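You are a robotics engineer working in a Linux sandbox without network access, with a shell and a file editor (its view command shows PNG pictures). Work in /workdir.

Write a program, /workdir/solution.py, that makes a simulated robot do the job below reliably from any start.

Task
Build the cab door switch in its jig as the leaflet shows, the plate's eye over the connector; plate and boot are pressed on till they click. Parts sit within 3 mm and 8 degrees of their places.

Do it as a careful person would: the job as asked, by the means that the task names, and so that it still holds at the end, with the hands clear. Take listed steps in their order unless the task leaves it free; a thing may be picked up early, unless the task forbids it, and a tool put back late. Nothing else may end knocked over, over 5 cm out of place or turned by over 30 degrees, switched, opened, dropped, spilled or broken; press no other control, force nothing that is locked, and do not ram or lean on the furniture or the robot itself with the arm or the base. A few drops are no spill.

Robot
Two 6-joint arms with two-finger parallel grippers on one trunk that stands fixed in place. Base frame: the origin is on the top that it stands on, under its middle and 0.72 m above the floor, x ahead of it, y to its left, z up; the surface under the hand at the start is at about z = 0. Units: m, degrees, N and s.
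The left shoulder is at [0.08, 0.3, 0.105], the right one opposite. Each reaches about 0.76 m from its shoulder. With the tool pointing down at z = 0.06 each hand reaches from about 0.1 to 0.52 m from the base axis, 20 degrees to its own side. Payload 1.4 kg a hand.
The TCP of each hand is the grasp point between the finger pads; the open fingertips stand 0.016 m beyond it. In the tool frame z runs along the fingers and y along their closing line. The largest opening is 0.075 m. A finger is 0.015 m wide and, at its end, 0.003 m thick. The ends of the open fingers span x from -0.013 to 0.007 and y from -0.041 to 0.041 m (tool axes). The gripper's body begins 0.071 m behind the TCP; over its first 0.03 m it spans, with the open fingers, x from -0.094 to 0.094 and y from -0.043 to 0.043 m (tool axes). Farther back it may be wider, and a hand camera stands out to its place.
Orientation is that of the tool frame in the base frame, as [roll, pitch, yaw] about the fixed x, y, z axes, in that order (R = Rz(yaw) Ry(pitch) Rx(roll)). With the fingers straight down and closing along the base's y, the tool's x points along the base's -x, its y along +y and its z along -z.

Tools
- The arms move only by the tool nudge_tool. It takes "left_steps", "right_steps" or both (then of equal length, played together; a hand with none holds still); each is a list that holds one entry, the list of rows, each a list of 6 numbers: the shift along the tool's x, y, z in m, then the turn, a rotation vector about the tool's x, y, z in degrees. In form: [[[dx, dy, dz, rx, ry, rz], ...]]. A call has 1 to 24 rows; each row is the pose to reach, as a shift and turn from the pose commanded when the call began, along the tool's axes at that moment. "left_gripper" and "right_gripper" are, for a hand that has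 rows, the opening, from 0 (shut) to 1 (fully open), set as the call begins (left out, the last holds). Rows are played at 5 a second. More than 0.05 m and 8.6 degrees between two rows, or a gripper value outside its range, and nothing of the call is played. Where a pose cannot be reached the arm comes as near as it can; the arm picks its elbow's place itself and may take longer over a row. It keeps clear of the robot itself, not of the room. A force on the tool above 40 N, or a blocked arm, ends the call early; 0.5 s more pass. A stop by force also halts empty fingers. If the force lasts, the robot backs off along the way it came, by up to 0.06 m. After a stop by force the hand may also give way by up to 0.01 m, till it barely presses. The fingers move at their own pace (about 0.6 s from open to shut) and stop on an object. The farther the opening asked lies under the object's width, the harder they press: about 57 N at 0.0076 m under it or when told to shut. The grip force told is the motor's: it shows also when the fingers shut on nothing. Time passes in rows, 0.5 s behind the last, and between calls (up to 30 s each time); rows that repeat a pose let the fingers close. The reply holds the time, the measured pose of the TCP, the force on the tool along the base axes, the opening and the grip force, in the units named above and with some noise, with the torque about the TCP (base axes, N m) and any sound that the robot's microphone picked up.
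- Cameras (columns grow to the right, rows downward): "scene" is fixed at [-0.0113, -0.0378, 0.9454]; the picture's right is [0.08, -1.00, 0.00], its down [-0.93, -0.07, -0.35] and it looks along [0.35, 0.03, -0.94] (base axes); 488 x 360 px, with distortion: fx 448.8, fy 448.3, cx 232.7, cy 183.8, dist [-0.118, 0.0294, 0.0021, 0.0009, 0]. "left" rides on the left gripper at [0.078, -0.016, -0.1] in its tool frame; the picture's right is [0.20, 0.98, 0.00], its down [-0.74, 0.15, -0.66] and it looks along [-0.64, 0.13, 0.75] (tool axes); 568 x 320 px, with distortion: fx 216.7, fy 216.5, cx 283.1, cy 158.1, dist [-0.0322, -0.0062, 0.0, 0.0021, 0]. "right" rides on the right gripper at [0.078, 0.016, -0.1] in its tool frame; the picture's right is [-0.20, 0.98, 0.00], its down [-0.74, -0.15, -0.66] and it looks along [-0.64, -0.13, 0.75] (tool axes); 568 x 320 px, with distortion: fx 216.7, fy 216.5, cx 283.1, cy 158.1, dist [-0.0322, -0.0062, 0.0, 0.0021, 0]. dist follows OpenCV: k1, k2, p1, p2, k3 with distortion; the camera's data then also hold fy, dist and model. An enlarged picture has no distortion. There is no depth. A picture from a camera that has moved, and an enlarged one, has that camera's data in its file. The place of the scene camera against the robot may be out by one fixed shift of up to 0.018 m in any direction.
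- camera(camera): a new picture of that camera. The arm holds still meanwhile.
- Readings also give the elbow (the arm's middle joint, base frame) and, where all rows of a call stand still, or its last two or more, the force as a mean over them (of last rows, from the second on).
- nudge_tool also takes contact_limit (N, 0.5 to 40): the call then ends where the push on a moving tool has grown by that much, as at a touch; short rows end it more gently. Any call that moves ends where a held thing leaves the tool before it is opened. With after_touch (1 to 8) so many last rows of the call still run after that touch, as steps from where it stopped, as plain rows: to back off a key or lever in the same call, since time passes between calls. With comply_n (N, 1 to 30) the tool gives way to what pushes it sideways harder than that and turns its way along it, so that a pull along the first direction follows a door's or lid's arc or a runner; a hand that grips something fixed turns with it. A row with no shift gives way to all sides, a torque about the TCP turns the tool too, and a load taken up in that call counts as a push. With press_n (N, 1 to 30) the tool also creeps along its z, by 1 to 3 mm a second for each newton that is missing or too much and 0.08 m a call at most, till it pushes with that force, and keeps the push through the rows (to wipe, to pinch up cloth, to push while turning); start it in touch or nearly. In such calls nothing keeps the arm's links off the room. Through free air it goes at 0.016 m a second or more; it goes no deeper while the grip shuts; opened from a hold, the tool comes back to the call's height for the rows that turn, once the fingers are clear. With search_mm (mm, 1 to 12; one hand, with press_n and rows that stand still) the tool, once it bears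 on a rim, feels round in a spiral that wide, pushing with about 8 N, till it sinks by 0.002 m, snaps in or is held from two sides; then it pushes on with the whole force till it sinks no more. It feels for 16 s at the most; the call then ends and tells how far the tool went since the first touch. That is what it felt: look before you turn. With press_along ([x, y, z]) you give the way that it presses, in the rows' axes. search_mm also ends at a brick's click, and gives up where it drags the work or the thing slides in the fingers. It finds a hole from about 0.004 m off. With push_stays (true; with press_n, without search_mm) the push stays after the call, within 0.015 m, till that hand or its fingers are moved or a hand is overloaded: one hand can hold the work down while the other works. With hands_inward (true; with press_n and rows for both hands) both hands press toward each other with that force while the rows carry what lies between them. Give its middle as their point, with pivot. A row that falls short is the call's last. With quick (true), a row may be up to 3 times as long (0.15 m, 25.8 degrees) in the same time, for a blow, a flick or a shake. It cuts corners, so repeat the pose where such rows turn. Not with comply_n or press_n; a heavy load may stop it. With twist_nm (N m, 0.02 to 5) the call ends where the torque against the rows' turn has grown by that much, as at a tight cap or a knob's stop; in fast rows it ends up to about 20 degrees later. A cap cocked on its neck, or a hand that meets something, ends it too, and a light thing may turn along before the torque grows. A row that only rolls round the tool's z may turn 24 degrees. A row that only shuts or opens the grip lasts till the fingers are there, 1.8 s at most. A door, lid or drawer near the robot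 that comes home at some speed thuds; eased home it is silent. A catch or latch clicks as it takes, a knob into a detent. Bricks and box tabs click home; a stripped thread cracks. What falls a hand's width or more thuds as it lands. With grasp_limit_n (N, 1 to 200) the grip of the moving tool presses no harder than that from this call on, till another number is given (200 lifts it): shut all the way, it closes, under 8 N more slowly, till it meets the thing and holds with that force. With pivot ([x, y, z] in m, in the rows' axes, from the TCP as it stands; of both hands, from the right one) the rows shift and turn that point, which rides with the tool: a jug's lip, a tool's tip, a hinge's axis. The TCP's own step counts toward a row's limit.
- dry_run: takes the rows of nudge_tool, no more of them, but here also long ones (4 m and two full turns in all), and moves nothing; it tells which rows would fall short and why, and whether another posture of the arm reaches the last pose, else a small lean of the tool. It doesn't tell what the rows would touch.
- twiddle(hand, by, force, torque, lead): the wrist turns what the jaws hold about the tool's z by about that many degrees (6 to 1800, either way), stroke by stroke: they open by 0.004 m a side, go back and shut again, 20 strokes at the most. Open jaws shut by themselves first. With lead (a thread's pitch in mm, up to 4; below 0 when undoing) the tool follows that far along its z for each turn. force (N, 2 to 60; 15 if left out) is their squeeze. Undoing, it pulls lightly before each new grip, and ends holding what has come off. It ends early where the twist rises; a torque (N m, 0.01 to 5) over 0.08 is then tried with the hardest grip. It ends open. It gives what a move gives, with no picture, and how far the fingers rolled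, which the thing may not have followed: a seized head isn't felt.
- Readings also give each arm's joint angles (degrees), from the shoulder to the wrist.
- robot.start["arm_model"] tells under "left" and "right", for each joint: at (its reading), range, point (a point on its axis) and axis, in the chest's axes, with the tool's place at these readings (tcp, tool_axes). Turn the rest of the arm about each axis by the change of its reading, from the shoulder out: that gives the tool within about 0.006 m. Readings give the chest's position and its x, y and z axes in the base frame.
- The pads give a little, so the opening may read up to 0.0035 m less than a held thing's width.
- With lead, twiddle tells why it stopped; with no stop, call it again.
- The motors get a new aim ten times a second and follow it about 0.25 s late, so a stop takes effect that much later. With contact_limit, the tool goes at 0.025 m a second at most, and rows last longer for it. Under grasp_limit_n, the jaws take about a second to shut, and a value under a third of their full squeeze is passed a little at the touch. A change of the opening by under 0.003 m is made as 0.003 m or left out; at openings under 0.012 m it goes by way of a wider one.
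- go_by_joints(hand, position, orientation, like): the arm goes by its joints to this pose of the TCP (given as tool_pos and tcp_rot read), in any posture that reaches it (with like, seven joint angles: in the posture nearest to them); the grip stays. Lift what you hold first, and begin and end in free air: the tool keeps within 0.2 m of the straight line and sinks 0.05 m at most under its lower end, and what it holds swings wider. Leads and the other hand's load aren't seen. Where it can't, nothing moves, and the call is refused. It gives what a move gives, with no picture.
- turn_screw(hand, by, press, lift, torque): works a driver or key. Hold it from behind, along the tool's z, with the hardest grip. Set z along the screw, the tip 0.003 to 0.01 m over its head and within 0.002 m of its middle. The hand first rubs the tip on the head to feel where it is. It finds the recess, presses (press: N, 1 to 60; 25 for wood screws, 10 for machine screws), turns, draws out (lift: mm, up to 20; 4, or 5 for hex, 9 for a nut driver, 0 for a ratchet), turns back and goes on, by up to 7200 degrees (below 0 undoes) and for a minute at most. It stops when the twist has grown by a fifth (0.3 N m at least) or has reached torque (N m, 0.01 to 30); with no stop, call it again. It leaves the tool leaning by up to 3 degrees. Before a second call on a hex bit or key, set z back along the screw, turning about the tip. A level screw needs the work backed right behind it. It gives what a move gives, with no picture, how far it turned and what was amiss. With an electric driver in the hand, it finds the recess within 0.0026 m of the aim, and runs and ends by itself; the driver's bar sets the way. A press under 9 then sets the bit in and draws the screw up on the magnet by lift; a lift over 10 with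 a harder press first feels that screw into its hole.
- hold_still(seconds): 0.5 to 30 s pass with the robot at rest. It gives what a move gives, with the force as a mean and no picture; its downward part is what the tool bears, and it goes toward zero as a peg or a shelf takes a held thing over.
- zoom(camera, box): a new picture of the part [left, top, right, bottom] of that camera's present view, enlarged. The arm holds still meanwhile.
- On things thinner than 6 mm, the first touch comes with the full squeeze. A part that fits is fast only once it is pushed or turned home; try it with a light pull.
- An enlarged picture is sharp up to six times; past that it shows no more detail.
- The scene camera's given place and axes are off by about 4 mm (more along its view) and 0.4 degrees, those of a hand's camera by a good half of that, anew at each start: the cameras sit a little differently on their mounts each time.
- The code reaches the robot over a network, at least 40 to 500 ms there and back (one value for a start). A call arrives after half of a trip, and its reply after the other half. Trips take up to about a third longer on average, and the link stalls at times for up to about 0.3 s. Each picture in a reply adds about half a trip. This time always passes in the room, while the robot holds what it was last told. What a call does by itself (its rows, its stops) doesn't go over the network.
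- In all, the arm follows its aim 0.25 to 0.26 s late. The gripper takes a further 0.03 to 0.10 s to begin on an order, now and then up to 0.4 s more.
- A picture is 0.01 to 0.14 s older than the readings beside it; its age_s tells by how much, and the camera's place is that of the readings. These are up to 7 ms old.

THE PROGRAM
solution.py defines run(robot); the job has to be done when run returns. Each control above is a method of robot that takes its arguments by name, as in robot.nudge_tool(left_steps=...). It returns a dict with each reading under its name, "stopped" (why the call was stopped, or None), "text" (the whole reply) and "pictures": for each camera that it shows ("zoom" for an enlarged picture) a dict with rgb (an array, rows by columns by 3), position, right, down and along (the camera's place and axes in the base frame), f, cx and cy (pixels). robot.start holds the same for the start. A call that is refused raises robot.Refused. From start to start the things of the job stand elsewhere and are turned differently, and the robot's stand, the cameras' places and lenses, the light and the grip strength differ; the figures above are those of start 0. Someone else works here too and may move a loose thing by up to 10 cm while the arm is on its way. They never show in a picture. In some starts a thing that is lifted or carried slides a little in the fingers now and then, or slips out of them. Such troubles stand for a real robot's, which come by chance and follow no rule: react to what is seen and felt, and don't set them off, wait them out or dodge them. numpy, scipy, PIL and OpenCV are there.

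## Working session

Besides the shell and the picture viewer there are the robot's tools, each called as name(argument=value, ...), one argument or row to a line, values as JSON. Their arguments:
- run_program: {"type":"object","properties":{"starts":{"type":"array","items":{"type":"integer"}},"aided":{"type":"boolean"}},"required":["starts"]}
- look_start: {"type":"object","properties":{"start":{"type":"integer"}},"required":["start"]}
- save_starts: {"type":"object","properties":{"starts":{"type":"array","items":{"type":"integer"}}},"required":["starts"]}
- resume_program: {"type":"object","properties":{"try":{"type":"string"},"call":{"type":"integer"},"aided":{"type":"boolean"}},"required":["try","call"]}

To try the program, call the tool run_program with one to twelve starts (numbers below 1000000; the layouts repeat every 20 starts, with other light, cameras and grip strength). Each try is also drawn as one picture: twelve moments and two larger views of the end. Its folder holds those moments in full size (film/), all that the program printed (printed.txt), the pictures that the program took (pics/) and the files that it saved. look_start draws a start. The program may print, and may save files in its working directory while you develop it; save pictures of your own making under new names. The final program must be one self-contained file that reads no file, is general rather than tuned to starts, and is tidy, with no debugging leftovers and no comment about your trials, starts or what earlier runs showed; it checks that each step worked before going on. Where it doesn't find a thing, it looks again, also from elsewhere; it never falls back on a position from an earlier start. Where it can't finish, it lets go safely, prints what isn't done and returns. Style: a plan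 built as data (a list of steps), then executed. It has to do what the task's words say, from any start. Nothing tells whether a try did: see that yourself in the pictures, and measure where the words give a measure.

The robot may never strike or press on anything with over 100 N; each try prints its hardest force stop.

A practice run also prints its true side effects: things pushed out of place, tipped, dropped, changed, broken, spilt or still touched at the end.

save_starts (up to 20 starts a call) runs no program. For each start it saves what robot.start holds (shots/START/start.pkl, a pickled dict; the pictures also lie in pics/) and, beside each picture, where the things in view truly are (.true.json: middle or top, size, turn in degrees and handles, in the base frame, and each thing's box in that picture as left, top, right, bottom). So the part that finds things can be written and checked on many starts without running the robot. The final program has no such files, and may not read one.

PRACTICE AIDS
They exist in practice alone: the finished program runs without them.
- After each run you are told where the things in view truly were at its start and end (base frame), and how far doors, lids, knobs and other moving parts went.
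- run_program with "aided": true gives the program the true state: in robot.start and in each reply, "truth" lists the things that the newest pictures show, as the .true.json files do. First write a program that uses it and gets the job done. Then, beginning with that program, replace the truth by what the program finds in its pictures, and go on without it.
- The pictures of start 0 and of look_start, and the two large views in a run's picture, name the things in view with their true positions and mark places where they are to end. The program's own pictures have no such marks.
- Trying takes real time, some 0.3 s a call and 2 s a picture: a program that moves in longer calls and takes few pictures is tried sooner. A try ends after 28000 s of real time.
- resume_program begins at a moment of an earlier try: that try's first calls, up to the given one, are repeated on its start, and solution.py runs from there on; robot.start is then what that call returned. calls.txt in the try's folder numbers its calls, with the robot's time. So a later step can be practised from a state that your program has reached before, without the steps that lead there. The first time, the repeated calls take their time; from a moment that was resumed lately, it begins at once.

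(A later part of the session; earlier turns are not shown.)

```bash
cd /workdir && cat src/g_bench.py
```

```text
# ---------------------------------------------------------------- the bench: where things are

STATIONS = [(side, 0.25, y, 90) for side in (1, -1) for y in (0.28, 0.17, 0.06)]
MORE_STATIONS = [(side, x, y, heading) for side in (1, -1)
                 for x, y, heading in ((0.22, 0.1, 45), (0.22, 0.22, 130), (0.2, 0.26, 20), (0.2, 0.04, 115))]
DETOURS = sorted((np.array([-back, 0, up]) for back in (0, 0.015, 0.03, 0.06) for up in np.arange(0, 0.08, 0.01)),
                 key=lambda shift: shift[2] - 1.5 * shift[0])
NUDGES = np.array(list(itertools.product(range(-3, 3), range(-2, 3), range(3)))) * 0.02
BULGES = [np.zeros(3)] + [turn(k * np.pi / 4 * Z) @ (size * X) for size in (0.04, 0.08, 0.13) for k in range(8)]
LEVELS = (0.01, 0.024, 0.048)
OFFSET_SPREAD = np.array([1.0, 0.9, 1.2, 3.0, 1.6, 2.8]) * DEG


class Bench:
    """The two arms and what they have seen of the bench."""

    def __init__(self, robot):
        self.arms = [Arm(robot, "right"), Arm(robot, "left")]
        self.jig = None
        self.walls = [(TRUNK, np.eye(4))]
        self.boards = []
        self.loose = {}       # the loose parts' poses on the bench
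        self.built = {}       # the fitted parts' poses in the jig
        self.pictures = []
        self.let_downs = []   # places where a close look did not show the part

    def other(self, arm):
        return self.arms[arm is self.arms[0]]

    # Keeping clear

    def fixtures(self, but=None):
        jig = [] if self.jig is None else [(JIG, self.jig)]
        return jig + self.boards + [(part.shape, self.jig @ T) for part, T in self.built.items() if part is not but]

    def things(self, but=None):
        return self.fixtures(but) + [(part.shape, T) for part, T in self.loose.items() if part is not but]

    def fixture_gap(self, points):
        return np.min([shape.gap_to(apply(inv(T), points)) for shape, T in self.fixtures()], axis=0)

    @staticmethod
    def gaps(tool, opening, things, load=NO_LOAD):
        """How far the hand, with the points of its load, stays from each thing."""
        opening = round(opening / MM)
        points, back = apply(tool, np.vstack([hand_points(opening), load])), inv(tool)
        return np.array([min(shape.gap_to(apply(inv(T), points)).min(),
                             hand_shape(opening).gap_to(apply(back @ T, shape.corners)).min()) for shape, T in things])

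    def effort(self, arm, tool, opening, but=None, others=None, margin=0.005):
        """Grows as a pose strains the arm or brings it near anything; the other arm is parked unless its balls are given."""
        joints = arm.joints_for(tool)
        if joints is None:
            return np.inf
        near = [(shape, T) for shape, T in self.things(but) if np.linalg.norm(T[:3, 3] - tool[:3, 3]) < 0.2]
        hand = apply(tool, hand_points(round(opening / MM)))
        shares = [*self.gaps(tool, opening, near) / margin, *self.gaps(tool, opening, self.walls) / 0.02,
                  hand[np.linalg.norm(hand - tool[:3, 3], axis=1) > 0.03, 2].min() / 0.005,
                  *arm.room(joints, opening, others or [self.other(arm).parked_balls]) / ROOM]
        mishaps = sum(np.abs(difference(tool, other) / STEP).max() < 14 for other in arm.mishaps)
        return arm.strain(joints) + 0.05 * joints[5] ** 2 + 4 * shortfall(shares) + mishaps

    def vantage(self, arm, tools):
        """An easy pose from which to look: one of these, the first ones for choice, or one close by."""
        best = (np.inf, tools[0])
        options = [(12 * np.linalg.norm(shift) + 0.15 * k, shifted(tool, shift)) for k, tool in enumerate(tools) for shift in NUDGES]
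        for extra, tool in sorted(options, key=first):
            if extra < best[0] - 0.15:
                best = min(best, (extra + self.effort(arm, tool, 0.075, margin=0.018), tool), key=first)
        return best[1]

    # Moving about

    def swerve(self, arm, poses, seeds, opening):
        """The poses of a straight way, bowed aside as far as is needed to keep the robot clear of itself."""
        other = self.other(arm)
        balls, options = [other.balls(other.joints)], []
        for bulge in BULGES:
            way = [shifted(T, np.sin(a) * bulge) for T, a in zip(poses, np.linspace(0, np.pi, len(poses)))]
            rooms = np.array([arm.room(arm.nearest(T, joints), opening, balls) for T, joints in zip(way, seeds)])
            lack = shortfall((rooms - np.minimum(rooms[[0, -1]].min(axis=0) - ROOM, 0)) / ROOM)
            if not bulge.any() and lack < 0.1:
                return way
            lack += 0.3 * shortfall([self.gaps(T, opening, self.walls).min() / 0.02 for T in way[1::2]])
            options.append((lack + 3 * np.linalg.norm(bulge), way))
        return min(options, key=first)[1]

    def route(self, arm, goal, opening):
        """Joint angles on a way to the goal that keeps the hand and its load above and off everything known."""
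        last, load = arm.nearest(goal), arm.load
        start, end = arm.tool[:3, 3], goal[:3, 3]
        count = int(max(np.linalg.norm(end - start) / 0.026, np.abs(last - arm.joints).max() / (6 * DEG))) + 2
        seeds = np.linspace(arm.joints, last, count)
        poses = [pose(place, arm.tool_at(joints)[:3, :3]) for place, joints in zip(np.linspace(start, end, count), seeds)]
        poses = self.swerve(arm, poses, seeds, opening)
        floor = 0.04 if len(load) else 0.055 if self.loose else 0.105
        obstacles, detours = self.things() + self.walls, []
        for T in poses:
            lift = max(floor - apply(T, np.vstack([hand_points(round(opening / MM)), load]))[:, 2].min(), 0) * Z
            shifts = DETOURS if T[0, 3] > 0.18 else [shift for shift in DETOURS if shift[0] == 0]
            clear = (shift for shift in shifts if self.gaps(shifted(T, lift + shift), opening, obstacles, load).min() > 0.014)
            detours.append(np.abs(lift + next(clear, 0.03 * Z)))
        detours = maximum_filter1d(np.array(detours), 5, axis=0) * [-1, 1, 1]
        path = arm.line(shifted(poses[0], detours[0]), arm.joints)
        path += [arm.nearest(shifted(T, shift), joints) for T, shift, joints in zip(poses, detours, seeds)][1:]
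        return path + arm.line(goal, path[-1])[:-1] + [arm.nearest(goal, last)]

    def travel(self, arm, goal, opening=None):
        arm.fix = arm.shift
        for _ in range(2):
            *by, joints = self.route(arm, goal, max(arm.opening, opening or 0))
            arm.land(joints, by=by, opening=opening)
            if np.linalg.norm(difference(arm.tool, arm.tool_at(joints))[:3]) < 0.02:
                return
            if arm.reply["stopped"]:
                break
        arm.mishaps.append(goal)
        raise Trouble(f"the {arm.side} hand was held up on its way")

    def park(self, arm):
        arm.fix = arm.shift
        if np.abs(difference(arm.tool_at(arm.nearest(arm.parked)), arm.tool) / STEP).max() > 15:
            self.travel(arm, arm.parked)

    # The jig, and the arms' errors as it shows them

    def sight_jig(self, arm, joints, view):
        fit = fit_fixture(JIG, view, self.jig, 0.06)
        if fit.score > 0.6 and fit.seen > 150:
            arm.sightings.append((joints, inv(view.camera) @ fit.pose, fit.information))
            self.calibrate()

    def calibrate(self):
        """Finds the jig's pose and the arms' errors that agree best with all sightings.

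        The errors leave each hand's place at its starting posture nearly as it is read.
        """
        def unpack(x):
            errors = x[4:].reshape(2, 9)
            return pose(x[:3] * MM, turn(x[3] * DEG * Z)), errors[:, :6] * DEG, errors[:, 6:] * MM
        noise = np.diag((np.repeat([0.7, 0.3], 3) * STEP) ** 2)
        seen = [(k, arm, joints, arm.mount @ jig, np.linalg.cholesky(np.linalg.inv(noise + np.linalg.inv(information))).T)
                for k, arm in enumerate(self.arms) for joints, jig, information in arm.sightings]

        def misfit(x):
            place, offsets, shifts = unpack(x)
            errors = [weights @ difference(shifted(arm.forward(joints + offsets[k]) @ jig, shifts[k]), place)
                      for k, arm, joints, jig, weights in seen]
            at_home = [shifts[k] + (arm.forward(arm.zero + offsets[k]) - arm.home)[:3, 3] for k, arm in enumerate(self.arms)]
            return np.concatenate([*errors, *offsets / OFFSET_SPREAD, *np.divide(at_home, 2.5 * MM), x[2:3] / 0.3])
        start = np.r_[self.jig[:2, 3] / MM, 0, bearing(self.jig[:3, 0]) / DEG,
                      *[np.r_[arm.offsets / DEG, arm.shift[:3, 3] / MM] for arm in self.arms]]
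        self.jig, offsets, shifts = unpack(least_squares(misfit, start, loss="soft_l1", f_scale=2.0, max_nfev=12).x)
        for k, arm in enumerate(self.arms):
            arm.offsets = offsets[k]
            arm.shift = arm.fix = pose(shifts[k])

    # Looking over the bench

    def views(self, since=0):
        """The pictures of the bench, one by one, with their cameras placed as is now known."""
        for arm, joints, picture in self.pictures[since:]:
            tool = arm.shift @ arm.forward(joints + arm.offsets)
            view = View(picture, tool @ arm.mount)
            view.blockers = [(hand_shape(75), tool, 2 * MM)] + [(shape, T, 0) for shape, T in self.walls]
            view.blockers += [(part.shape, self.jig @ T, 2 * MM) for part, T in self.built.items()]
            yield view

    def sweep(self, side, x, y, heading):
        """Takes a hand to a station and pictures the band of bench before its fingers."""
        arm = self.arms[side > 0]
        self.park(self.other(arm))
        self.travel(arm, pose([x, y * side, 0.135], hand_axes(-side * heading * DEG)), 0.075)
        arm.knows_fingers = arm.knows_fingers or arm.find_own_fingers()
        height, width = arm.lens["rgb"].shape[:2]
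        for left in (0.04, 0.46):
            view = arm.picture([left * width, 0, (left + 0.5) * width, 0.5 * height])
            self.pictures.append((arm, arm.joints, view.picture))

    def find_jig(self):
        for arm in self.arms:
            arm.glide(pose([0.24, *arm.tool[1:3, 3]], arm.tool[:3, :3]), 0.028)
        for stations in (STATIONS, MORE_STATIONS):
            for station in stations:
                self.sweep(*station)
            self.jig = find_fixture(JIG, self.views(), GREEN, 0.04, 0.1)
            if self.jig is not None:
                return
        raise Trouble("the jig is nowhere to be seen")

    def learn_arms(self):
        """Sights the jig from several sides with each hand, and then places the walls and the kit board."""
        for (arm, joints, _), view in zip(self.pictures, self.views()):
            if view.inside(view.project(self.jig[:3, 3]), 20):
                self.sight_jig(arm, joints, view)
        self.walls[1:] = find_leaflets(self.views(), self.jig)
        for arm in self.arms:
            self.park(self.other(arm))
            for swing, height in ((50, 0.125), (-10, 0.085), (-75, 0.11)):
                R = hand_axes(bearing(self.jig[:3, 3] - arm.base) - arm.sign * swing * DEG)
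                self.travel(arm, self.vantage(arm, [pose(self.jig[:3, 3] + 0.02 * R[:, 0] + height * Z, R)]))
                view = arm.look_at(apply(self.jig, JIG.corners), 0.025)
                self.pictures.append((arm, arm.joints, view.picture))
                self.sight_jig(arm, arm.joints, view)
        if min(len(arm.sightings) for arm in self.arms) < 2:
            raise Trouble("the jig could not be made out well enough")
        del self.walls[1:]
        self.walls += find_leaflets(self.views(), self.jig)
        board = find_fixture(BOARD, self.views(), SLATE, 0.06, 0.16)
        self.boards = [] if board is None else [(BOARD, board)]

    def spot(self, part, view, rests, cells):
        """What may be the part in these squares of bench, or on top of the things that stand in front of them."""
        cells, grid = np.reshape(cells, (-1, 3)), slides(0.6 * CELL)[::37]
        raised = [cell for level in LEVELS for cell in cells + (view.eye - cells) * level / view.eye[2]
                  if np.any((self.fixture_gap(cell + grid - 0.004 * Z) < 0) & (self.fixture_gap(cell + grid + 0.004 * Z) > 0))]
        return self.weighed(part, detect(part, view, rests, cells) + detect(part, view, rests, raised))

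    def weighed(self, part, rated):
        """The ratings, less for poses in which the part would hang in the air or lie inside something."""
        def soundness(T):
            points = apply(T, np.vstack([part.shape.inner, part.shape.corners]))
            gaps = self.fixture_gap(points)
            return (gaps > -0.0015).mean() * np.interp(min(gaps.min(), points[:, 2].min()), [0.005, 0.012], [1, 0.5])
        return [(value * soundness(T), T) for value, T in rated]

    def candidates(self, part, since=0):
        """What may be the part in the pictures, best first; odd ways of lying are tried when the usual one fails."""
        def doubted(rated):
            return [(value - 0.2 * sum(other is part and alike(part, T, place, 0.02, 180) for other, place in self.let_downs), T)
                    for value, T in self.weighed(part, rated)]
        found, best = [], []
        for rests in ([part.rests] if part is SPRING else [part.rests[:1], part.rests[1:]]):
            found += [hit for view in self.views(since) for hit in self.spot(part, view, rests, busy_cells(part, view))]
            best = distinct(part, doubted(cross_check(part, self.views(since), found)), 2)
            if best and best[0][0] > SURE:
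                break
        print('  candidates',part.name,[(round(float(v),2),(T[:3,3]/MM).round().tolist(),round(angle(T[:3,2],Z)/DEG)) for v,T in best])
        return best + [(0.0, None)]

    def bare_spots(self):
        """The places on the bench round which the newest pictures show nothing."""
        spots = np.array(list(itertools.product(np.arange(0.14, 0.37, 0.025), np.arange(-0.3, 0.31, 0.025), [0])))
        for shape, T in self.things() + self.walls:
            spots = spots[shape.gap_to(apply(inv(T), spots + 0.005 * Z)) > 0.05]
        disc = slides(0.045)[::17]
        disc, bare = disc[np.linalg.norm(disc, axis=1) < 0.045], np.zeros(len(spots), bool)
        for view in self.views():
            for k, spot in enumerate(spots):
                area = (spot + disc)[view.open_to(spot + disc)]
                if len(area) > 0.85 * len(disc):
                    bare[k] = pick_pixels(view.corners[:, :, None], view.project(area)).max() < 0.002
        return spots[bare]

    def find_parts(self):
        for part in PARTS:
            value, T = self.candidates(part)[0]
            if value > LIKELY:
                self.loose[part] = T

    def search(self, part, near):
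        """Looks over the bench afresh for a part, beginning near a place."""
        since = len(self.pictures)
        for stations in (STATIONS, MORE_STATIONS):
            for station in sorted(stations, key=lambda s: (s[0] * near[1] < 0, abs(s[0] * (s[2] + 0.03) - near[1]))):
                self.sweep(*station)
                value, T = self.candidates(part, len(self.pictures) - 2)[0]
                if value > SURE:
                    break
            else:
                value, T = self.candidates(part, since)[0]
            if value > LIKELY:
                self.loose[part] = T
                return
        raise Trouble(f"the {part.name} is nowhere to be seen")
```

```bash
cd /workdir && cat src/h_job.py | head -420
```

```text
# ---------------------------------------------------------------- picking up and putting in

PITCHES = np.array([0, -12, 12, -22, 25, -29, 33, 40, 45]) * DEG
NOSE = np.array([(26, 31), (34, 28), (42, 25)]) * MM    # places along the plate, and its width there
SLANTS = np.array(list(itertools.product((0, -15, 15, -30, 30), (0, -8, 8, -15, 15)))) * DEG
REGRASP = 3.0
RIM = np.array([(x, y, 15) for x, y in rectangle((-36, 40), (-30, 30))]) * MM


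@dataclass
class Grasp:
    place: np.ndarray     # the part on the bench
    tool: np.ndarray
    point: np.ndarray     # where the pads take the part, in its own frame
    width: float          # of the part there
    cost: float
    arm: Arm = None
    opening: float = 0.075


def spins(part, count):
    return [pose(R=turn(2 * np.pi * k / count * Z)) for k in range(count if part.round else 1)]


def facing(part, T, like):
    return with_spin(T, like) if part.round else T


def pinch(part, place, point, width, side, pitch, cost=0.0, deeper=0.0):
    """The grasp that closes along a direction on a point of a part, as deep as the ground under the part allows."""
    down = unit(side * side[2] - Z)
    R = axes_along(down, side) @ turn(-pitch * Y)
    tool = pose(apply(place, point) - 0.011 * R[:, 2] + deeper * down, R)
    spare = apply(tool, hand_points(round(width / MM)))[:16, 2].min() - apply(place, part.shape.corners)[:, 2].min() - 0.001
    return Grasp(place, shifted(tool, max(-spare, 0) / down[2] * down), point, width, cost + (pitch / (40 * DEG)) ** 2)


def grips(part, place):
    """The ways to take a part as it lies. A plate that is hemmed in may be drawn out by its nose."""
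    ends = [place, place @ pose(2 * part.shape.middle, turn(np.pi * X))] if part is SPRING else [place]
    for pitch, T in itertools.product(PITCHES, ends):
        axis = T[:3, 2]
        if not part.round:
            sides = [T[:3, :3] @ side * way for side in part.sides for way in (1, -1)]
        elif abs(axis[2]) < 0.7:
            sides = [unit(np.cross(axis, Z)) * way for way in (1, -1)]
        else:
            axis = np.sign(axis[2]) * Z
            sides = [hand_axes(heading * DEG)[:, 1] for heading in range(0, 360, 15) if axis[2] > 0 or part is not SPRING]
        for side in sides:
            if abs(side[2]) < 0.5:
                yield pinch(part, pose(T[:3, 3], axes_along(axis, side)) if part.round else T, part.grip * Z, part.width, side, pitch)
    for (skew, roll), (along, width), way in itertools.product(SLANTS if part is PLATE else [], NOSE, (1, -1)):
        side = way * place[:3, :3] @ turn(skew * Z) @ turn(roll * X) @ Y
        cost = 2 + abs(skew) + 4 * abs(roll)
        for pitch in PITCHES if abs(side[2]) < 0.5 else []:
            yield pinch(part, place, [along, 0, MM], width, side, pitch, cost, width / 2 * abs(np.sin(roll)) - 0.002)


def releases(part, hold):
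    """The ways to let a held part go on the bench: a cost, the pose that it settles in, and the hand's pose.

    Where the hand cannot lay the part flat, it may stand it on an edge from which it tips the right way.
    """
    corners, hand = part.shape.corners, hand_points(round(part.width / MM) + 12)
    for rest, spin, way in itertools.product(part.rests, spins(part, 2), (1, -1)):
        place = part.resting([rest])[0] @ spin
        side = way * (place @ inv(hold))[:3, 1]
        for tilt in np.arange(0, 80 if abs(side[2]) < 0.3 else 0, 3) * DEG:
            T = pose(R=turn(tilt * side)) @ place
            edge = corners[apply(T, corners)[:, 2].argmin()]
            T = shifted(T, apply(place, edge) * [1, 1, 0] - apply(T, edge))
            lever, tool = T[:3, :3] @ (part.shape.middle - edge), T @ inv(hold)
            if tilt > 0 and lever @ np.cross(Z, side) < 0.22 * lever[2]:
                break
            heights, pitch = apply(tool, hand)[:, 2], angle(tool[:3, 2], -Z)
            if heights[:32].min() > -0.002 and heights[32:].min() > 0.004 and pitch < 66 * DEG:
                quarters = round(angle(place[:3, 2], Z) / (np.pi / 2))
                yield REGRASP * (1 + quarters) + tilt / (80 * DEG) + (pitch / (70 * DEG)) ** 2, place, tool
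                break


class Job(Bench):
    """Builds the switch."""

    def __init__(self, robot):
        super().__init__(robot)
        self.clicked = set()
        self.known_prospects = {}
        self.trail = np.zeros(3)   # where the part now wanted was last known to be
        self.aside = 1

    def seat(self, part, height):
        return shifted(self.jig @ (POCKET if part is HOUSING else self.built[HOUSING]), height * Z)

    def blockers(self, but=None):
        return [(shape, T, 0.5 * MM) for shape, T in self.things(but)] + [arm.blocker() for arm in self.arms]

    # Choosing how to take a part

    def placing(self, arm, part, hold):
        """The cost of the best way to put in a part that is held so, and its pose as it begins to enter."""
        centred = np.linalg.norm(apply(inv(hold), 0.011 * Z)[:2]) < 0.02
        options = [(np.inf, self.seat(part, part.mouth))]
        for spin in spins(part, 12) if centred else []:
            entry = self.seat(part, part.mouth) @ spin
            tools = [shifted(entry, rise * Z) @ inv(hold) for rise in (0.015, part.release + part.spare - part.mouth)]
            options.append((sum(self.effort(arm, tool, part.width + 0.008, part) for tool in tools), entry))
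        return min(options, key=first)

    def prospects(self, arm, part, hold):
        """What it costs to put in a part that is held so, and what it costs to lay it down and take it anew."""
        key = (arm.side, part.name, *hold.round(3).ravel())
        if key not in self.known_prospects:
            self.known_prospects[key] = self.placing(arm, part, hold)[0], min([4 * REGRASP] + [way[0] for way in releases(part, hold)])
        return self.known_prospects[key]

    def choose(self, part, place, arms):
        """The grasp that is easiest to take and to go on from."""
        best = Grasp(place, place @ pose(R=hand_axes(0)), part.grip * Z, part.width, np.inf, arms[0])
        for grasp, arm in ((grasp, arm) for grasp in grips(part, place) for arm in arms):
            tool, cost = grasp.tool, grasp.cost + 0.3 * abs(grasp.tool[1, 3] - arm.base[1])
            if cost > best.cost or self.gaps(tool, grasp.width + 0.003, [(part.shape, grasp.place)]).min() < 0:
                continue
            cost, opening = min((cost + extra + self.effort(arm, tool, grasp.width + room, part), grasp.width + room)
                                for room, extra in ((0.018, 0), (0.01, 0.4)))
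            if cost < best.cost:
                cost += min(self.prospects(arm, part, inv(tool) @ grasp.place))
                best = min(best, replace(grasp, cost=cost, arm=arm, opening=opening), key=lambda grasp: grasp.cost)
        return best

    def best_release(self, arm):
        """Where to lay the held part down so that it is easy to take again and put in; also the hand's pose there."""
        part, options = arm.part, []
        handy = (arm.carried[:3, 3] + self.jig[:3, 3]) / 2 * [1, 1, 0]
        spots = sorted(self.bare_spots(), key=lambda spot: np.linalg.norm(spot - handy))[:12:3]
        ways = distinct(part, [(-cost, place, tool) for cost, place, tool in releases(part, arm.hold)], 2)
        for (k, spot), (value, place, tool), yaw in itertools.product(enumerate(spots), ways, range(0, 360, 30)):
            at = pose(spot, turn(yaw * DEG * Z))
            if arm.joints_for(shifted(at @ tool, 0.03 * Z)) is not None:
                options.append((self.effort(arm, at @ tool, part.width + 0.012) + 0.1 * k - value, at @ place, at @ tool))
        options = sorted((option for option in options if np.isfinite(option[0])), key=first)
        if not options:
            raise Trouble(f"there is no room to lay the {part.name} down")
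        best = (np.inf, *options[0][1:])
        for cost, place, tool in options[:24]:
            if cost < best[0] - 0.5:
                best = min(best, (cost + self.choose(part, place, self.arms).cost, place, tool), key=first)
        return best

    # Picking up

    def close_look(self, arm, part, reach):
        view = arm.look_at(apply(self.loose[part], part.shape.corners), reach)
        view.blockers = self.blockers(part)
        return view

    def examine(self, part, grasp):
        """Looks at a loose part from two places near by, and gives what they show of its pose."""
        arm, heading = grasp.arm, bearing(grasp.tool[:3, 1]) - np.pi / 2
        lean = turn_vector(grasp.tool[:3, :3] @ hand_axes(heading).T)
        axes = [turn(share * lean) @ hand_axes(heading) for share in (0, 0.5, 1)]
        self.park(self.other(arm))
        self.aside, views, found = -self.aside, [], []
        for aside, height, reach, least in ((0.055, 0.085, 0.022, LIKELY - 0.08), (0, 0.065, 0, LIKELY)):
            middle = apply(self.loose[part], part.shape.middle)
            self.trail = middle * [1, 1, 0]
            tools = [pose(middle + way * aside * R[:, 1] - height * R[:, 2], R) for R in axes for way in (self.aside, -self.aside)]
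            self.travel(arm, self.vantage(arm, tools), 0.075)
            views.append(self.close_look(arm, part, 0.022 + reach))
            level = views[-1].on_level(views[-1].project(middle), 0.01)[0] * [1, 1, 0]
            cells = np.unique([level + (x, y, 0) for x, y in rectangle((-reach, reach), (-reach, reach))], axis=0)
            found += self.spot(part, views[-1], part.rests, cells)
            known = refit(part, views[-1], self.loose[part], 0.012, (-4, 0, 4))
            found.append((known[0] + 0.1, known[1].pose))
            rated = self.weighed(part, cross_check(part, views, found))
            print('  examine',part.name,[(round(float(v),2),(T[:3,3]/MM).round().tolist(),round(angle(T[:3,2],Z)/DEG),round(bearing(T[:3,0])/DEG)) for v,T in distinct(part,rated,2)])
            value, self.loose[part] = max(rated + [(0, self.loose[part])],
                                          key=lambda item: item[0] + 0.1 * alike(part, item[1], self.loose[part]))
            if value < least:
                self.let_downs.append((part, self.loose.pop(part)))
                raise Trouble(f"the {part.name} is not where it was seen")
        raised = self.fixture_gap(apply(self.loose[part], part.shape.corners)).min() < 0.006
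        spread = np.array([15, 15, 12 if raised else 3, 8, 8, 10]) * STEP
        belief = Belief(self.loose[part], np.diag(spread ** 2), views[0].camera)
        for view in views:
            self.track(part, belief, view, 0.012)
        return belief

    def track(self, part, belief, view, reach):
        """Sharpens the belief by one more view; tells whether that showed the part."""
        value, fit = refit(part, view, belief.pose, reach, (-4, 0, 4))
        before = belief.pose
        if value > 0.3:
            fit.pose = facing(part, fit.pose, belief.pose)
            belief.add(fit, view)
            self.loose[part] = belief.pose
        print('    track',round(value,2),(difference(belief.pose,before)/STEP).round(1))
        return value > 0.3

    def pick(self, part):
        if part not in self.loose:
            self.search(part, self.trail)
        grasp = self.choose(part, self.loose[part], self.arms)
        belief = self.examine(part, grasp)
        grasp, best = (self.choose(part, belief.pose, arms) for arms in ([grasp.arm], self.arms))
        if best.cost < grasp.cost - 1:
            belief = self.examine(part, best)
            grasp = self.choose(part, belief.pose, [best.arm])
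        print('grasp',part.name,grasp.arm.side,round(grasp.cost,2),(grasp.tool[:3,3]/MM).round(),'tilt',round(angle(grasp.tool[:3,2],-Z)/DEG),'head',round(bearing(grasp.tool[:3,1])/DEG-90))
        if not np.isfinite(grasp.cost):
            raise Trouble(f"the {part.name} lies out of reach")
        belief.pose = self.loose[part] = grasp.place
        grasp.arm.mishaps.append(grasp.tool)
        self.reach_for(part, grasp, belief)
        self.close_on(part, grasp)
        grasp.arm.mishaps.pop()
        return grasp.arm

    def reach_for(self, part, grasp, belief):
        """Brings the open fingers down round the part, looking at it on the way."""
        arm, point = grasp.arm, grasp.point
        above = apply(inv(grasp.tool) @ grasp.place, part.shape.corners)[:, 2].min() - TIP - 0.012
        self.travel(arm, grasp.tool @ pose(above * Z), grasp.opening)
        for back in (above + 0.007, above / 2, 0, 0, 0, 0, 0):
            if not self.track(part, belief, self.close_look(arm, part, 0.01), 0.007) and back < above / 2:
                raise Trouble(f"the {part.name} is no longer under the hand")
            goal = shifted(grasp.tool, apply(belief.pose, point) - apply(grasp.place, point))
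            miss = difference(inv(goal) @ arm.tool, np.eye(4)) / STEP
            print('  at grasp',miss.round(1),arm.force)
            if np.all(np.abs(miss) < [2.2, 2.0, 2.2, 4, 4, 4]):
                return
            arm.glide(goal @ pose(back * Z), contact_limit=14)
        if np.any(np.abs(miss) > [3.5, 3.5, 4, 6, 6, 6]):
            raise Trouble(f"the fingers do not get round the {part.name}")

    def close_on(self, part, grasp):
        """Shuts the fingers, which bring the part square between them, and lifts it."""
        arm = grasp.arm
        hold = inv(arm.tool) @ self.loose[part]
        sides = [unit(Y - hold[1, 2] * hold[:3, 2])] if part.round else [hold[:3, :3] @ side for side in part.sides]
        side = max(sides, key=lambda side: abs(side[1]))
        R = turn_onto(side * np.sign(side[1]), Y) @ hold[:3, :3]
        hold = pose(apply(hold, grasp.point) * [1, 0, 1] - R @ grasp.point, R)
        arm.grip(0, part.squeeze)
        print('  opening',round(arm.opening/MM,1),arm.reply[arm.side+'_grasp_force'])
        if not 0.6 * grasp.width < arm.opening < grasp.width + 0.003:
            raise Trouble(f"the fingers did not close squarely on the {part.name}")
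        arm.part, arm.hold, arm.span = part, hold, arm.opening
        del self.loose[part]
        arm.glide(shifted(arm.tool, 0.03 * Z))

    # Letting go

    def let_go(self, arm):
        """Opens the fingers a little and draws them off."""
        part, arm.part = arm.part, None
        if part is not None:
            arm.grip(arm.span + 0.014)
        arm.glide(shifted(arm.tool, 0.045 * unit(Z - arm.tool[:3, 2])))

    def set_down(self, arm):
        cost, place, tool = self.best_release(arm)
        print('set down',arm.part.name,round(cost,2),(place[:3,3]/MM).round(),round(bearing(place[:3,0])/DEG),round(angle(place[:3,2],Z)/DEG),'from',round(angle((tool@arm.hold)[:3,2],Z)/DEG),'pitch',round(angle(tool[:3,2],-Z)/DEG))
        self.park(self.other(arm))
        self.travel(arm, shifted(tool, 0.02 * Z))
        arm.glide(shifted(tool, -0.002 * Z), 0.003)
        self.loose[arm.part] = place
        self.let_go(arm)

    # Seeing at the jig

    def watch(self, arm, *busy):
        """Brings the free hand's camera to look at the jig from the side, clear of the other arm and these poses of it."""
        other, options = self.other(arm), []
        balls = [other.balls(joints) for joints in (other.joints, *map(other.nearest, busy))]
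        for azimuth, distance, pitch in itertools.product(np.arange(50, 165, 10) * DEG, (0.28, 0.32, 0.36), (40, 28, 15)):
            R = hand_axes(np.pi + arm.sign * azimuth, pitch * DEG)
            eye = self.jig[:3, 3] + 0.05 * Z + distance * np.array([np.cos(azimuth), arm.sign * np.sin(azimuth), 0.42])
            tool = pose(eye - R @ arm.mount[:3, 3], R)
            cost = 2 * distance + 0.5 * (azimuth - 105 * DEG) ** 2 + 0.01 * (40 - pitch)
            options.append((cost + self.effort(arm, tool, 0.075, others=[*balls, balls[-1] + [0, 0.02 * arm.sign, 0]], margin=0.02), tool))
        cost, tool = min(options, key=first)
        print('  watch',round(cost,2),(tool[:3,3]/MM).round(),round(angle(tool[:3,2],-Z)/DEG))
        if cost > 4:
            self.park(arm)
        elif np.abs(difference(tool, arm.tool) / STEP).max() > 20:
            self.travel(arm, tool, 0.075)

    def jig_view(self, arm, part, place):
        """A picture of the jig and a part at it, if it shows the jig; the arm's pose is put right by that."""
        view = arm.look_at(np.vstack([apply(place, part.shape.corners), apply(self.jig, RIM)]), 0.01)
        view.blockers = self.blockers(part)[1:] + [(part.shape, place, 2 * MM)]
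        spread, fit = np.array([3, 3, 3, 1, 1, 1]) * STEP, Fit(self.jig)
        for reach in (0.005, 0.02):
            for start in [self.jig] + [T for _, T in scan(JIG, [view], [self.jig], slides(reach))]:
                fit = max(fit, fit_shape(JIG, [view], start, spread, (3, 2, 1.2, 0.7, 0.5), self.jig), key=lambda f: f.score)
            if fit.score > 0.6:
                break
        print('    jig',arm.side,round(fit.score,2),fit.seen,(difference(fit.pose,self.jig)/STEP).round(1))
        if fit.score < 0.45 or fit.seen < 60:
            return []
        correction = self.jig @ inv(fit.pose)
        arm.fix, view.camera = correction @ arm.fix, correction @ view.camera
        return [view]

    def fit_at_jig(self, part, views, guess, starts, spread):
        """The rating and the best fit of the part from any of the starts."""
        for view in views:
            view.blockers = self.blockers(part)
        seen = [part.seen_in(view, guess[:3, 3]) for view in views]
        fits = [fit_shape(part.shape, seen, T, spread, (3, 2, 1.2, 0.7, 0.5)) for T in starts]
        rated = [(max([0] + [rating(part, view, fit) for view in views]), fit) for fit in fits]
        value, fit = max(rated, key=lambda item: item[0] + item[1].score - 8 * np.linalg.norm(difference(item[1].pose, guess)[:3]))
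        fit.pose = facing(part, fit.pose, guess)
        print('  fit',part.name,round(fit.score,2),fit.seen,[round(rating(part,view,fit),2) for view in views],(difference(fit.pose,guess)/STEP).round(1))
        return value, fit

    def measure(self, arm):
        """Finds with both cameras how the part sits in the fingers, in which it may have slid or turned."""
        part = arm.part
        views = self.jig_view(arm, part, arm.carried)
        views += self.jig_view(self.other(arm), part, arm.carried)
        for view in views:
            view.blockers = self.blockers()
        pads = arm.tool @ pose(0.011 * Z)
        poses = [pads @ pose(R=turn(a * DEG * Y)) @ inv(pads) @ arm.carried for a in range(-20, 21, 4)]
        seen = [part.seen_in(view, pads[:3, 3]) for view in views]
        starts = [arm.carried] + [T for _, T in scan(part.shape, seen, poses, slides(0.01, pads[:3, [0, 2]].T))]
        axes = np.kron(np.eye(2), pads[:3, :3])
        spread = axes @ np.diag(1 / (np.array([2.5, 1.2, 2.5, 2, 4, 2]) * STEP) ** 2) @ axes.T
        fit = self.fit_at_jig(part, views, arm.carried, starts, spread)[1]
        if fit.score < 0.35:
            raise Trouble(f"the {part.name} cannot be made out in the fingers")
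        arm.hold = inv(arm.tool) @ fit.pose

    def look_down(self, arm):
        """Brings a hand's camera to look steeply down on the jig, and the other's to look from the side."""
        heading = bearing(self.jig[:3, 3] - arm.base)
        tool = self.vantage(arm, [pose(self.jig[:3, 3] + 0.115 * Z, hand_axes(heading + a * DEG)) for a in (0, -30, 30)])
        self.park(self.other(arm))
        self.travel(arm, tool, 0.075)
        self.watch(self.other(arm))

    def locate(self, part):
        """How far a part that has been let go is from its seat, or None if the cameras do not show it there."""
        seat = self.seat(part, part.seat)
        views = [view for arm in self.arms for view in self.jig_view(arm, part, seat)]
        if part is SPRING:
            return np.zeros(6) if any(shows_spring(view, self.seat(part, 0)) for view in views) else None
        starts = [shifted(seat, rise * MM * Z) for rise in (0, -3, 3, 6, 9)]
        value, fit = self.fit_at_jig(part, views, seat, starts, np.array([1.5, 1.5, 3, 3, 3, 3]) * STEP)
        off = difference(fit.pose, seat)
        limits = np.array([3, 3, 2.5, 4, 4, 6] if part is HOUSING else [3.5, 3.5, 3.5 if part is PLUNGER else 11, 12, 12, 9])
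        return off if value > 0.36 and np.all(np.abs(off) < limits * STEP) and off[2] > -0.003 else None

    def sits(self, part, arm):
        """Tells whether a part sits in its place, looking again from above if it does not seem to."""
        off = self.locate(part)
        if off is None:
            self.look_down(arm)
            off = self.locate(part)
        print('sits',part.name,None if off is None else (off/STEP).round(1),arm.heard_click)
        self.built.pop(part, None)
        if off is None:
            self.trail = self.jig[:3, 3]
            return False
        play = off * [1, 1, 0, 0, 0, 1] if part is HOUSING else np.zeros(6)
        self.built[part] = inv(self.jig) @ moved(self.seat(part, part.seat), play)
        flush = part is PLATE and off[2] < 0.0015 and np.abs(off[3:5]).max() < 2 * DEG
        if flush or arm.heard_click and off[2] < 0.003:
            self.clicked.add(part)
        return True

    # Putting in

    def align(self, arm, entry):
        """Brings the held part to hang where the shoulder alone will lower it into its entry."""
        measured = True
        for attempt in range(14):
            there = arm.tool_at(arm.lowered(arm.joints, entry[2, 3])) @ arm.hold
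            goal = facing(arm.part, entry, there)
            miss, gap = difference(goal, there) / STEP, arm.carried[2, 3] - entry[2, 3]
            print('  miss',miss.round(1),'gap',round(gap/MM,1),measured)
            if np.linalg.norm(miss[:2]) < 0.8 + 0.07 * attempt and np.abs(miss[3:]).max() < 2 and 0.003 < gap < 0.016:
                if measured:
                    return
                self.measure(arm)
                measured = True
            else:
                joints = arm.lowered(arm.nearest(goal @ inv(arm.hold), arm.joints), entry[2, 3] + 0.009)
                swing = np.linalg.norm(arm.jacobian(arm.joints)[:2], axis=0) + 0.02
                which = np.abs(joints - arm.joints) * swing > 0.35 * MM
                arm.land(joints, which | [False, True, False, False, False, False])
                measured = False
        raise Trouble(f"the {arm.part.name} could not be lined up")

    def lower(self, arm, entry, height):
        """Dips the part into its entry and lowers it; tells whether it got down to the height."""
        arm.follow(np.linspace(arm.joints, arm.lowered(arm.joints, entry[2, 3] - 0.005), 8)[1:])
        print('  dipped',(difference(arm.carried,facing(arm.part,entry,arm.carried))/STEP).round(1),arm.force)
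        goal = facing(arm.part, shifted(entry, (height - entry[2, 3]) * Z), arm.carried)
        for _ in range(2):
            if height + 0.0015 < arm.carried[2, 3] < entry[2, 3] - 0.0015:
                arm.glide(goal @ inv(arm.hold), 0.0025)
                print('  lowered',(difference(arm.carried,goal)/STEP).round(1),arm.force)
        return arm.carried[2, 3] < height + 0.0035

    def put_in(self, arm):
        part = arm.part
        entry = self.placing(arm, part, arm.hold)[1]
        self.travel(arm, shifted(entry, 0.015 * Z) @ inv(arm.hold))
        self.watch(self.other(arm), shifted(entry, (part.release - part.mouth) * Z) @ inv(arm.hold))
        for attempt in range(3):
            self.measure(arm)
            entry = facing(part, entry, arm.carried)
            for height in np.linspace(part.release, part.release + part.spare, 5):
                tool = shifted(entry, (height - part.mouth) * Z) @ inv(arm.hold)
```

```bash
cd /workdir && sed -n 420,500p src/h_job.py; cat src/i_plan.py; cat src/d_parts.py
```

```text
                tool = shifted(entry, (height - part.mouth) * Z) @ inv(arm.hold)
                if self.gaps(tool, part.width, self.things()).min() > 0.002:
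                    break
            if self.effort(arm, tool, part.width) > 2 * REGRASP:
                raise Trouble(f"the {part.name} has moved too far in the fingers")
            self.align(arm, entry)
            if self.lower(arm, entry, entry[2, 3] + height - part.mouth):
                return
            arm.glide(shifted(entry, 0.012 * Z) @ inv(arm.hold))
        raise Trouble(f"the {part.name} does not go in")

    def install(self, part):
        """Takes a part, puts it in, lets go and looks whether it sits there."""
        for arm in self.arms:
            arm.heard_click = False
        if part not in self.loose and np.linalg.norm((self.trail - self.jig[:3, 3])[:2]) < 0.05:
            arm = min(self.arms, key=lambda arm: np.linalg.norm(arm.tool[:3, 3] - self.trail))
            self.look_down(arm)
            if self.sits(part, arm):
                return
        for _ in range(4):
            arm = self.pick(part)
            straight_in, anew = self.prospects(arm, part, arm.hold)
            if straight_in < min(anew, 2 * REGRASP) + 1.5:
                break
            self.set_down(arm)
        else:
            raise Trouble(f"no grasp was found with which the {part.name} can be put in")
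        self.put_in(arm)
        if part.push:
            arm.press(arm.carried[:3, 3], part.push, 0.006)
        self.let_go(arm)
        if not self.sits(part, arm):
            raise Trouble(f"the {part.name} does not sit in its place")

    def press_home(self, part, opening, height):
        """Presses a part down with the fingertips, this far apart and at this height on it, till it clicks."""
        if part not in self.built:
            self.install(part)
        if part in self.clicked:
            return
        point = apply(self.seat(part, part.seat), height * Z)
        headings = range(0, 360, 15) if part.round else bearing(self.jig[:3, 0]) / DEG + np.array([0, 180])
        tools = [pose(point + TIP * Z, hand_axes(heading * DEG)) for heading in headings]
        arm, tool = min(itertools.product(self.arms, tools), key=lambda pair: self.effort(*pair, opening, part)
                        + np.linalg.norm(difference(pair[0].tool, pair[1])[:3]))
        other = self.other(arm)
        if arm.room(arm.nearest(tool), opening, [other.balls(other.joints)])[-1] < ROOM:
            self.park(other)
        self.travel(arm, shifted(tool, (part.shape.corners[:, 2].max() - height + 0.012) * Z), opening)
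        self.watch(other, tool)
        for _ in range(4):
            self.jig_view(arm, part, self.seat(part, part.seat))
            if np.linalg.norm(difference(tool, arm.tool)[:2]) < 0.0012:
                break
            arm.land(arm.nearest(pose([*tool[:2, 3], arm.tool[2, 3]], tool[:3, :3]), arm.joints))
        arm.heard_click = False
        arm.glide(tool, 0.003)
        print('  touch',(difference(arm.tool,tool)/STEP).round(1),arm.force)
        arm.press(point, 34, 0.012)
        self.let_go(arm)
        if not self.sits(part, arm) or part not in self.clicked:
            raise Trouble(f"the {part.name} has not clicked home")

    def stand_clear(self):
        for arm in self.arms:
            self.park(arm)

    def recover(self, trouble):
        """Gets both hands up and empty."""
        if isinstance(trouble, Slip):
            self.trail = trouble.place
        for arm in self.arms:
            if arm.part is None and arm.opening < 0.04:
                arm.grip(arm.opening + 0.008)
            if arm.tool[2, 3] < 0.11:
                arm.glide(shifted(arm.tool, 0.04 * Z))
        for arm in self.arms:
            if arm.part is not None:
                self.set_down(arm)


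# ---------------------------------------------------------------- the plan

PLAN = [
    ("find the jig", Job.find_jig),
    ("measure the arms against the jig", Job.learn_arms),
    ("find the parts", Job.find_parts),
    ("put the housing into the pocket", Job.install, HOUSING),
    ("put the spring into the bore", Job.install, SPRING),
    ("put the plunger on the spring", Job.install, PLUNGER),
    ("put the plate on, its eye over the connector", Job.install, PLATE),
    ("press the plate till it clicks", Job.press_home, PLATE, 0.023, 0.002),
    ("put the boot on", Job.install, BOOT),
    ("press the boot till it clicks", Job.press_home, BOOT, 0.0, 0.022),
    ("take the hands away", Job.stand_clear),
]
ATTEMPTS = 10


def attempt(robot, action, *arguments):
    """Runs an action, and gives the trouble that ended it, if any."""
    try:
        action(*arguments)
    except (Trouble, robot.Refused) as trouble:
        print(f"  {trouble}")
        return trouble
    return None


def carry_out(robot, job, action, arguments):
    """Runs a step till it works, freeing the hands after each trouble; tells whether it worked."""
    for _ in range(ATTEMPTS):
        trouble = attempt(robot, action, job, *arguments)
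        if trouble is None:
            return True
        for _ in range(3):
            trouble = trouble and attempt(robot, job.recover, trouble)
    return False


def run(robot):
    np.set_printoptions(suppress=True,linewidth=200)
    job = Job(robot)
    for index, (label, action, *arguments) in enumerate(PLAN):
        print(label, job.arms[0].reply["clock"], job.arms[1].reply["clock"])
        if not carry_out(robot, job, action, arguments):
            attempt(robot, job.stand_clear)
            print("Not done: " + "; ".join(step[0] for step in PLAN[index:]) + ".")
            return
    print("The switch is built.")


# ---------------------------------------------------------------- the jig, the parts and the hand

def jig_shape():
    """Origin under the middle of the base, x towards the pocket's narrow end."""
    s = Shape(2.5)
    s.block((-60, 60), (-36.15, 36.15), (0, 9.8))
    for x, y in itertools.product((-51.35, 51.35), (-27.2, 27.2)):
        s.lathe([(4, 9.8), (4, 13.3)], x, y)
    outer, mouth = rectangle((-28.85, 34.05), (-24, 24)), rectangle((-20.95, 26.15), (-16, 16))
    for outline, z in ((outer, 9.8), (outer, 25), (mouth, 25), (rectangle((-19.45, 24.65), (-14.5, 14.5)), 23.3)):
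        s.loop(outline, z)
    for k in range(4):
        s.line((*outer[k], 9.8), (*outer[k], 25))
        s.solid([(*corner, z) for corner in (outer[k], outer[k - 1], mouth[k], mouth[k - 1]) for z in (9.8, 25)])
    for k in (-1, 1):
        s.line((24.65, k * 9.7, 22.7), (10.1, k * 9.7, 22.7), (10.1, k * 14.5, 22.7))
    return s


def housing_shape():
    """Origin under the bore, x towards the connector."""
    s = Shape()
    s.block((-13.85, 13.85), (-13.85, 13.85), (0, 35.8))
    s.block((13.85, 29.7), (-8.9, 8.9), (0.2, 18.3))
    s.ring(9.55, 35.8)
    s.ring(8.3, 34.4)
    s.line(*[(29.7, y, z) for y, z in ((-7.3, 1.8), (7.3, 1.8), (7.3, 16.7), (-7.3, 16.7), (-7.3, 1.8))])
    return s


def spring_shape():
    s = Shape(1.0)
    s.lathe([(6.8, 0.5), (6.8, 24.6)])
    return s


def plunger_shape():
    s = Shape(1.0)
    s.lathe([(4.2, 0), (4.2, 6.5)])
    s.lathe([(8.1, 6.5), (8.1, 10.1)])
    s.lathe([(6, 10.1), (6, 28.3), (5.6, 29.6), (4.7, 30.6), (3.4, 31)])
    return s


def plate_shape():
    """Origin on the underside in the middle of the collar, x towards the eye."""
    s = Shape(1.3)
    for radius, z, x in ((3.1, 0, 42.3), (3.1, 2, 42.3), (6.55, 0, 0), (6.55, 7.1, 0)):
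        s.ring(radius, z, x)
    s.marks = len(s.edges)
    nose = [(42.3 + 11.15 * np.cos(a), 11.15 * np.sin(a)) for a in np.linspace(-78, 78, 9) * DEG]
    body = [nose[-1], (14, 16.65), (-17.1, 16.65), (-17.1, -16.65), (14, -16.65), nose[0]]
    s.solid([(x, y, z) for x, y in body + nose for z in (0, 2)])
    for z in (0, 2):
        s.line(*[(x, y, z) for x, y in body])
        s.ring(11.15, z, 42.3, arc=(-78, 78))
    s.lathe([(9, 2), (9, 5.5), (7.6, 7.1)])
    for k in (-1, 1):
        s.line(*[(x, k * 17.05, z) for x, z in ((-9, 0), (-9, -9.4), (9, -9.4), (9, 0))])
        s.block((-9, 9), (k * 15.5, k * 17.05), (-9.4, 0), edges=False)
    return s


def boot_shape():
    s = Shape(1.0)
    s.lathe([(12.9, 0), (12.9, 8), (12.2, 11.2), (10, 14.8)])
    s.lathe([(10, 14.8), (10.5, 15.8), (7.4, 21.6), (6, 22)])
    return s


def board_shape():
    """The black kit board, which parts may lean or stand on."""
    s = Shape(2.5)
    s.block((-55, 55), (-30, 30), (0, 10))
    s.block((-47, 7), (-9, 9), (10, 22))
    s.lathe([(4, 10), (4, 20)], 36, -14)
    return s


def leaflet_shape(length):
    """A leaning sheet with its foot along the y axis."""
    s = Shape()
    s.solid([(x, y, z) for y in (-length / 2, length / 2) for x, z in ((0, -20), (0, 0), (130, 265), (190, -20))])
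    return s


def trunk_shape():
    """The camera post, the arms' feet and the bounds of the work to either side, in the base frame."""
    s = Shape()
    s.block((-300, 900), (-900, -435), (0, 900), edges=False)
    s.block((-300, 900), (480, 900), (0, 900), edges=False)
    s.post([(58, 0), (58, 35), (42, 70)])
    s.solid([(x + dx, y, z) for x, z in ((5, 70), (-230, 600)) for dx, y in rectangle((-28, 28), (-24, 24))])
    for y in (-300, 300):
        s.block((20, 100), (y - 95, y + 95), (0, 6), edges=False)
        s.post([(45, 0), (45, 120)], 70, y)
    return s


@lru_cache(maxsize=None)
def hand_shape(opening):
    """The hand in the tool frame, with the fingers this many mm apart."""
    s = Shape()
    for k in (-1, 1):
        def at(*corners):
            return [(x, k * (opening / 2 + 0.2 + y), z) for x, y, z in corners]
        s.line(*at((5.6, 2.75, 15), (5.95, 7.3, -11.5), (5.8, 23.5, -50)))
        s.line(*at((5.6, 0.2, 15.7), (5.6, 2.2, 15.7)))
        knee = [(5.8, 0, -11.5), (5.8, 7.2, -11.5), (-41, 1.5, -11.5), (-41, 6, -11.5)]
        s.solid(at(*knee, (5.5, 0, 15.7), (5.5, 2.5, 15.7), (-5, 0, 15.7), (-5, 2.5, 15.7)))
        s.solid(at(*knee, *[(x, y, z) for x in (5.7, -95) for y in (3, 23.4) for z in (-53, -71)]))
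    s.block((-95, 18), (-45, 45), (-101, -62), edges=False)
    s.block((-95, -10), (-32, 32), (-200, -101), edges=False)
    return s


@lru_cache(maxsize=None)
def hand_points(opening):
    """Points all over the hand, the camera and the wrist, in the tool frame."""
    fingers = [(x, k * (opening / 2 + y), z)
               for z, far, thick in ((16, -5, 3), (11, -12, 4), (6, -18, 5), (0, -26, 6), (-11, -41, 8), (-30, -65, 15), (-53, -95, 24))
               for x in np.linspace(6, far, 4) for y in (0, thick) for k in (-1, 1)]
    body = itertools.product((-95, -55, -20, 18), (-45, 0, 45), (-65, -101))
    camera = [(x, y, z) for x, z in ((95, -86), (111, -104), (80, -132), (62, -114)) for y in (-37, 37)]
    wrist = itertools.product((-95, -10), (-32, 32), (-150, -200))
    return np.array([*fingers, *body, *camera, *wrist]) * MM


@dataclass
class Look:
    """The range of View.colours on a thing, how much of it shows them, and the least contrast of its corners."""
    low: tuple
    high: tuple
    share: float = 1.0
    contrast: float = 0.0

    def holds(self, colours):
        return np.all((colours >= self.low) & (colours <= self.high), axis=-1)


@dataclass(eq=False)
class Part:
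    """Lengths are in m, heights in the part's own frame unless said otherwise."""
    name: str
    shape: Shape
    look: Look
    rests: list       # rotation vectors (degrees) to the ways it lies, the usual way first
    sides: tuple      # the directions in which the pads may close on it; none for a round part
    width: float      # between the pads
    grip: float       # height of the point that the pads take
    squeeze: float    # N
    mouth: float      # its height over the housing's bottom where it begins to enter
    release: float    # ... where it is let go
    spare: float      # how much higher than that it may be let go
    seat: float       # its height when it is home
    push: float = 0   # N with which it is pressed down before it is let go

    @property
    def round(self):
        return not self.sides

    def seen_in(self, view, point):
        return view.filled(point) if self.look is WIRE else view

    def resting(self, rests):
        """All the poses in which it may lie in these ways on the bench, with its middle over the origin."""
        poses = []
        for rest in rests:
            R = turn(np.array(rest) * DEG)
            corners = (self.shape.corners - self.shape.middle) @ R.T
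            count = 1 if self.round and abs(R[2, 2]) > 0.99 else int(np.abs(corners[:, :2]).max() / (0.75 * MM))
            for yaw in np.arange(count) * 2 * np.pi / count:
                poses.append(pose(-corners[:, 2].min() * Z, turn(yaw * Z) @ R) @ pose(-self.shape.middle))
        return poses


BROWN = Look((3.5, 0.38, -0.14, 0), (5.3, 1.4, 0.1, 1), 0.65, 0.004)
WIRE = Look((3.6, -0.9, -0.1, 0.016), (6, 0.4, 0.14, 1), 0.9, 0.003)
WHITE = Look((4.6, -0.2, -0.05, 0), (6, 0.38, 0.12, 0.045), 0.75, 0.0005)
STEEL = Look((4.2, -0.3, -0.06, 0), (6, 0.48, 0.14, 1), 0.55, 0.02)
BLACK = Look((0, -0.25, -0.08, 0), (4.5, 0.28, 0.08, 1), 0.7, 0.005)
SLATE = Look((3.3, -0.3, -0.07, 0), (4.8, 0.33, 0.07, 1))
GREEN = Look((0, -0.5, 0.13, 0), (6, 0.25, 1, 1))

UPRIGHT = (0, 0, 0)
HOUSING = Part("housing", housing_shape(), BROWN, [UPRIGHT, (90, 0, 0), (-90, 0, 0), (0, -90, 0), (180, 0, 0)],
               (X, Y), width=0.028, grip=0.028, squeeze=35, mouth=0.013, release=0.0, spare=0.0, seat=0.0, push=4)
SPRING = Part("spring", spring_shape(), WIRE, [UPRIGHT, (0, 90, 0)],
              (), width=0.0136, grip=0.021, squeeze=15, mouth=0.036, release=0.022, spare=0.008, seat=0.006)
PLUNGER = Part("plunger", plunger_shape(), WHITE, [UPRIGHT, (0, 97, 0)],
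               (), width=0.012, grip=0.024, squeeze=15, mouth=0.033, release=0.026, spare=0.002, seat=0.0245)
PLATE = Part("plate", plate_shape(), STEEL, [(0, 12, 0), (0, -12, 0), (0, 172, 0)],
             (Y,), width=0.034, grip=-0.002, squeeze=45, mouth=0.057, release=0.037, spare=0.0, seat=0.036, push=28)
BOOT = Part("boot", boot_shape(), BLACK, [UPRIGHT, (0, 104, 0)],
            (), width=0.026, grip=0.009, squeeze=5, mouth=0.057, release=0.041, spare=0.003, seat=0.038)
PARTS = [HOUSING, SPRING, PLUNGER, PLATE, BOOT]
JIG, BOARD, TRUNK = jig_shape(), board_shape(), trunk_shape()
POCKET = pose([-0.0054, 0, 0.012])
```

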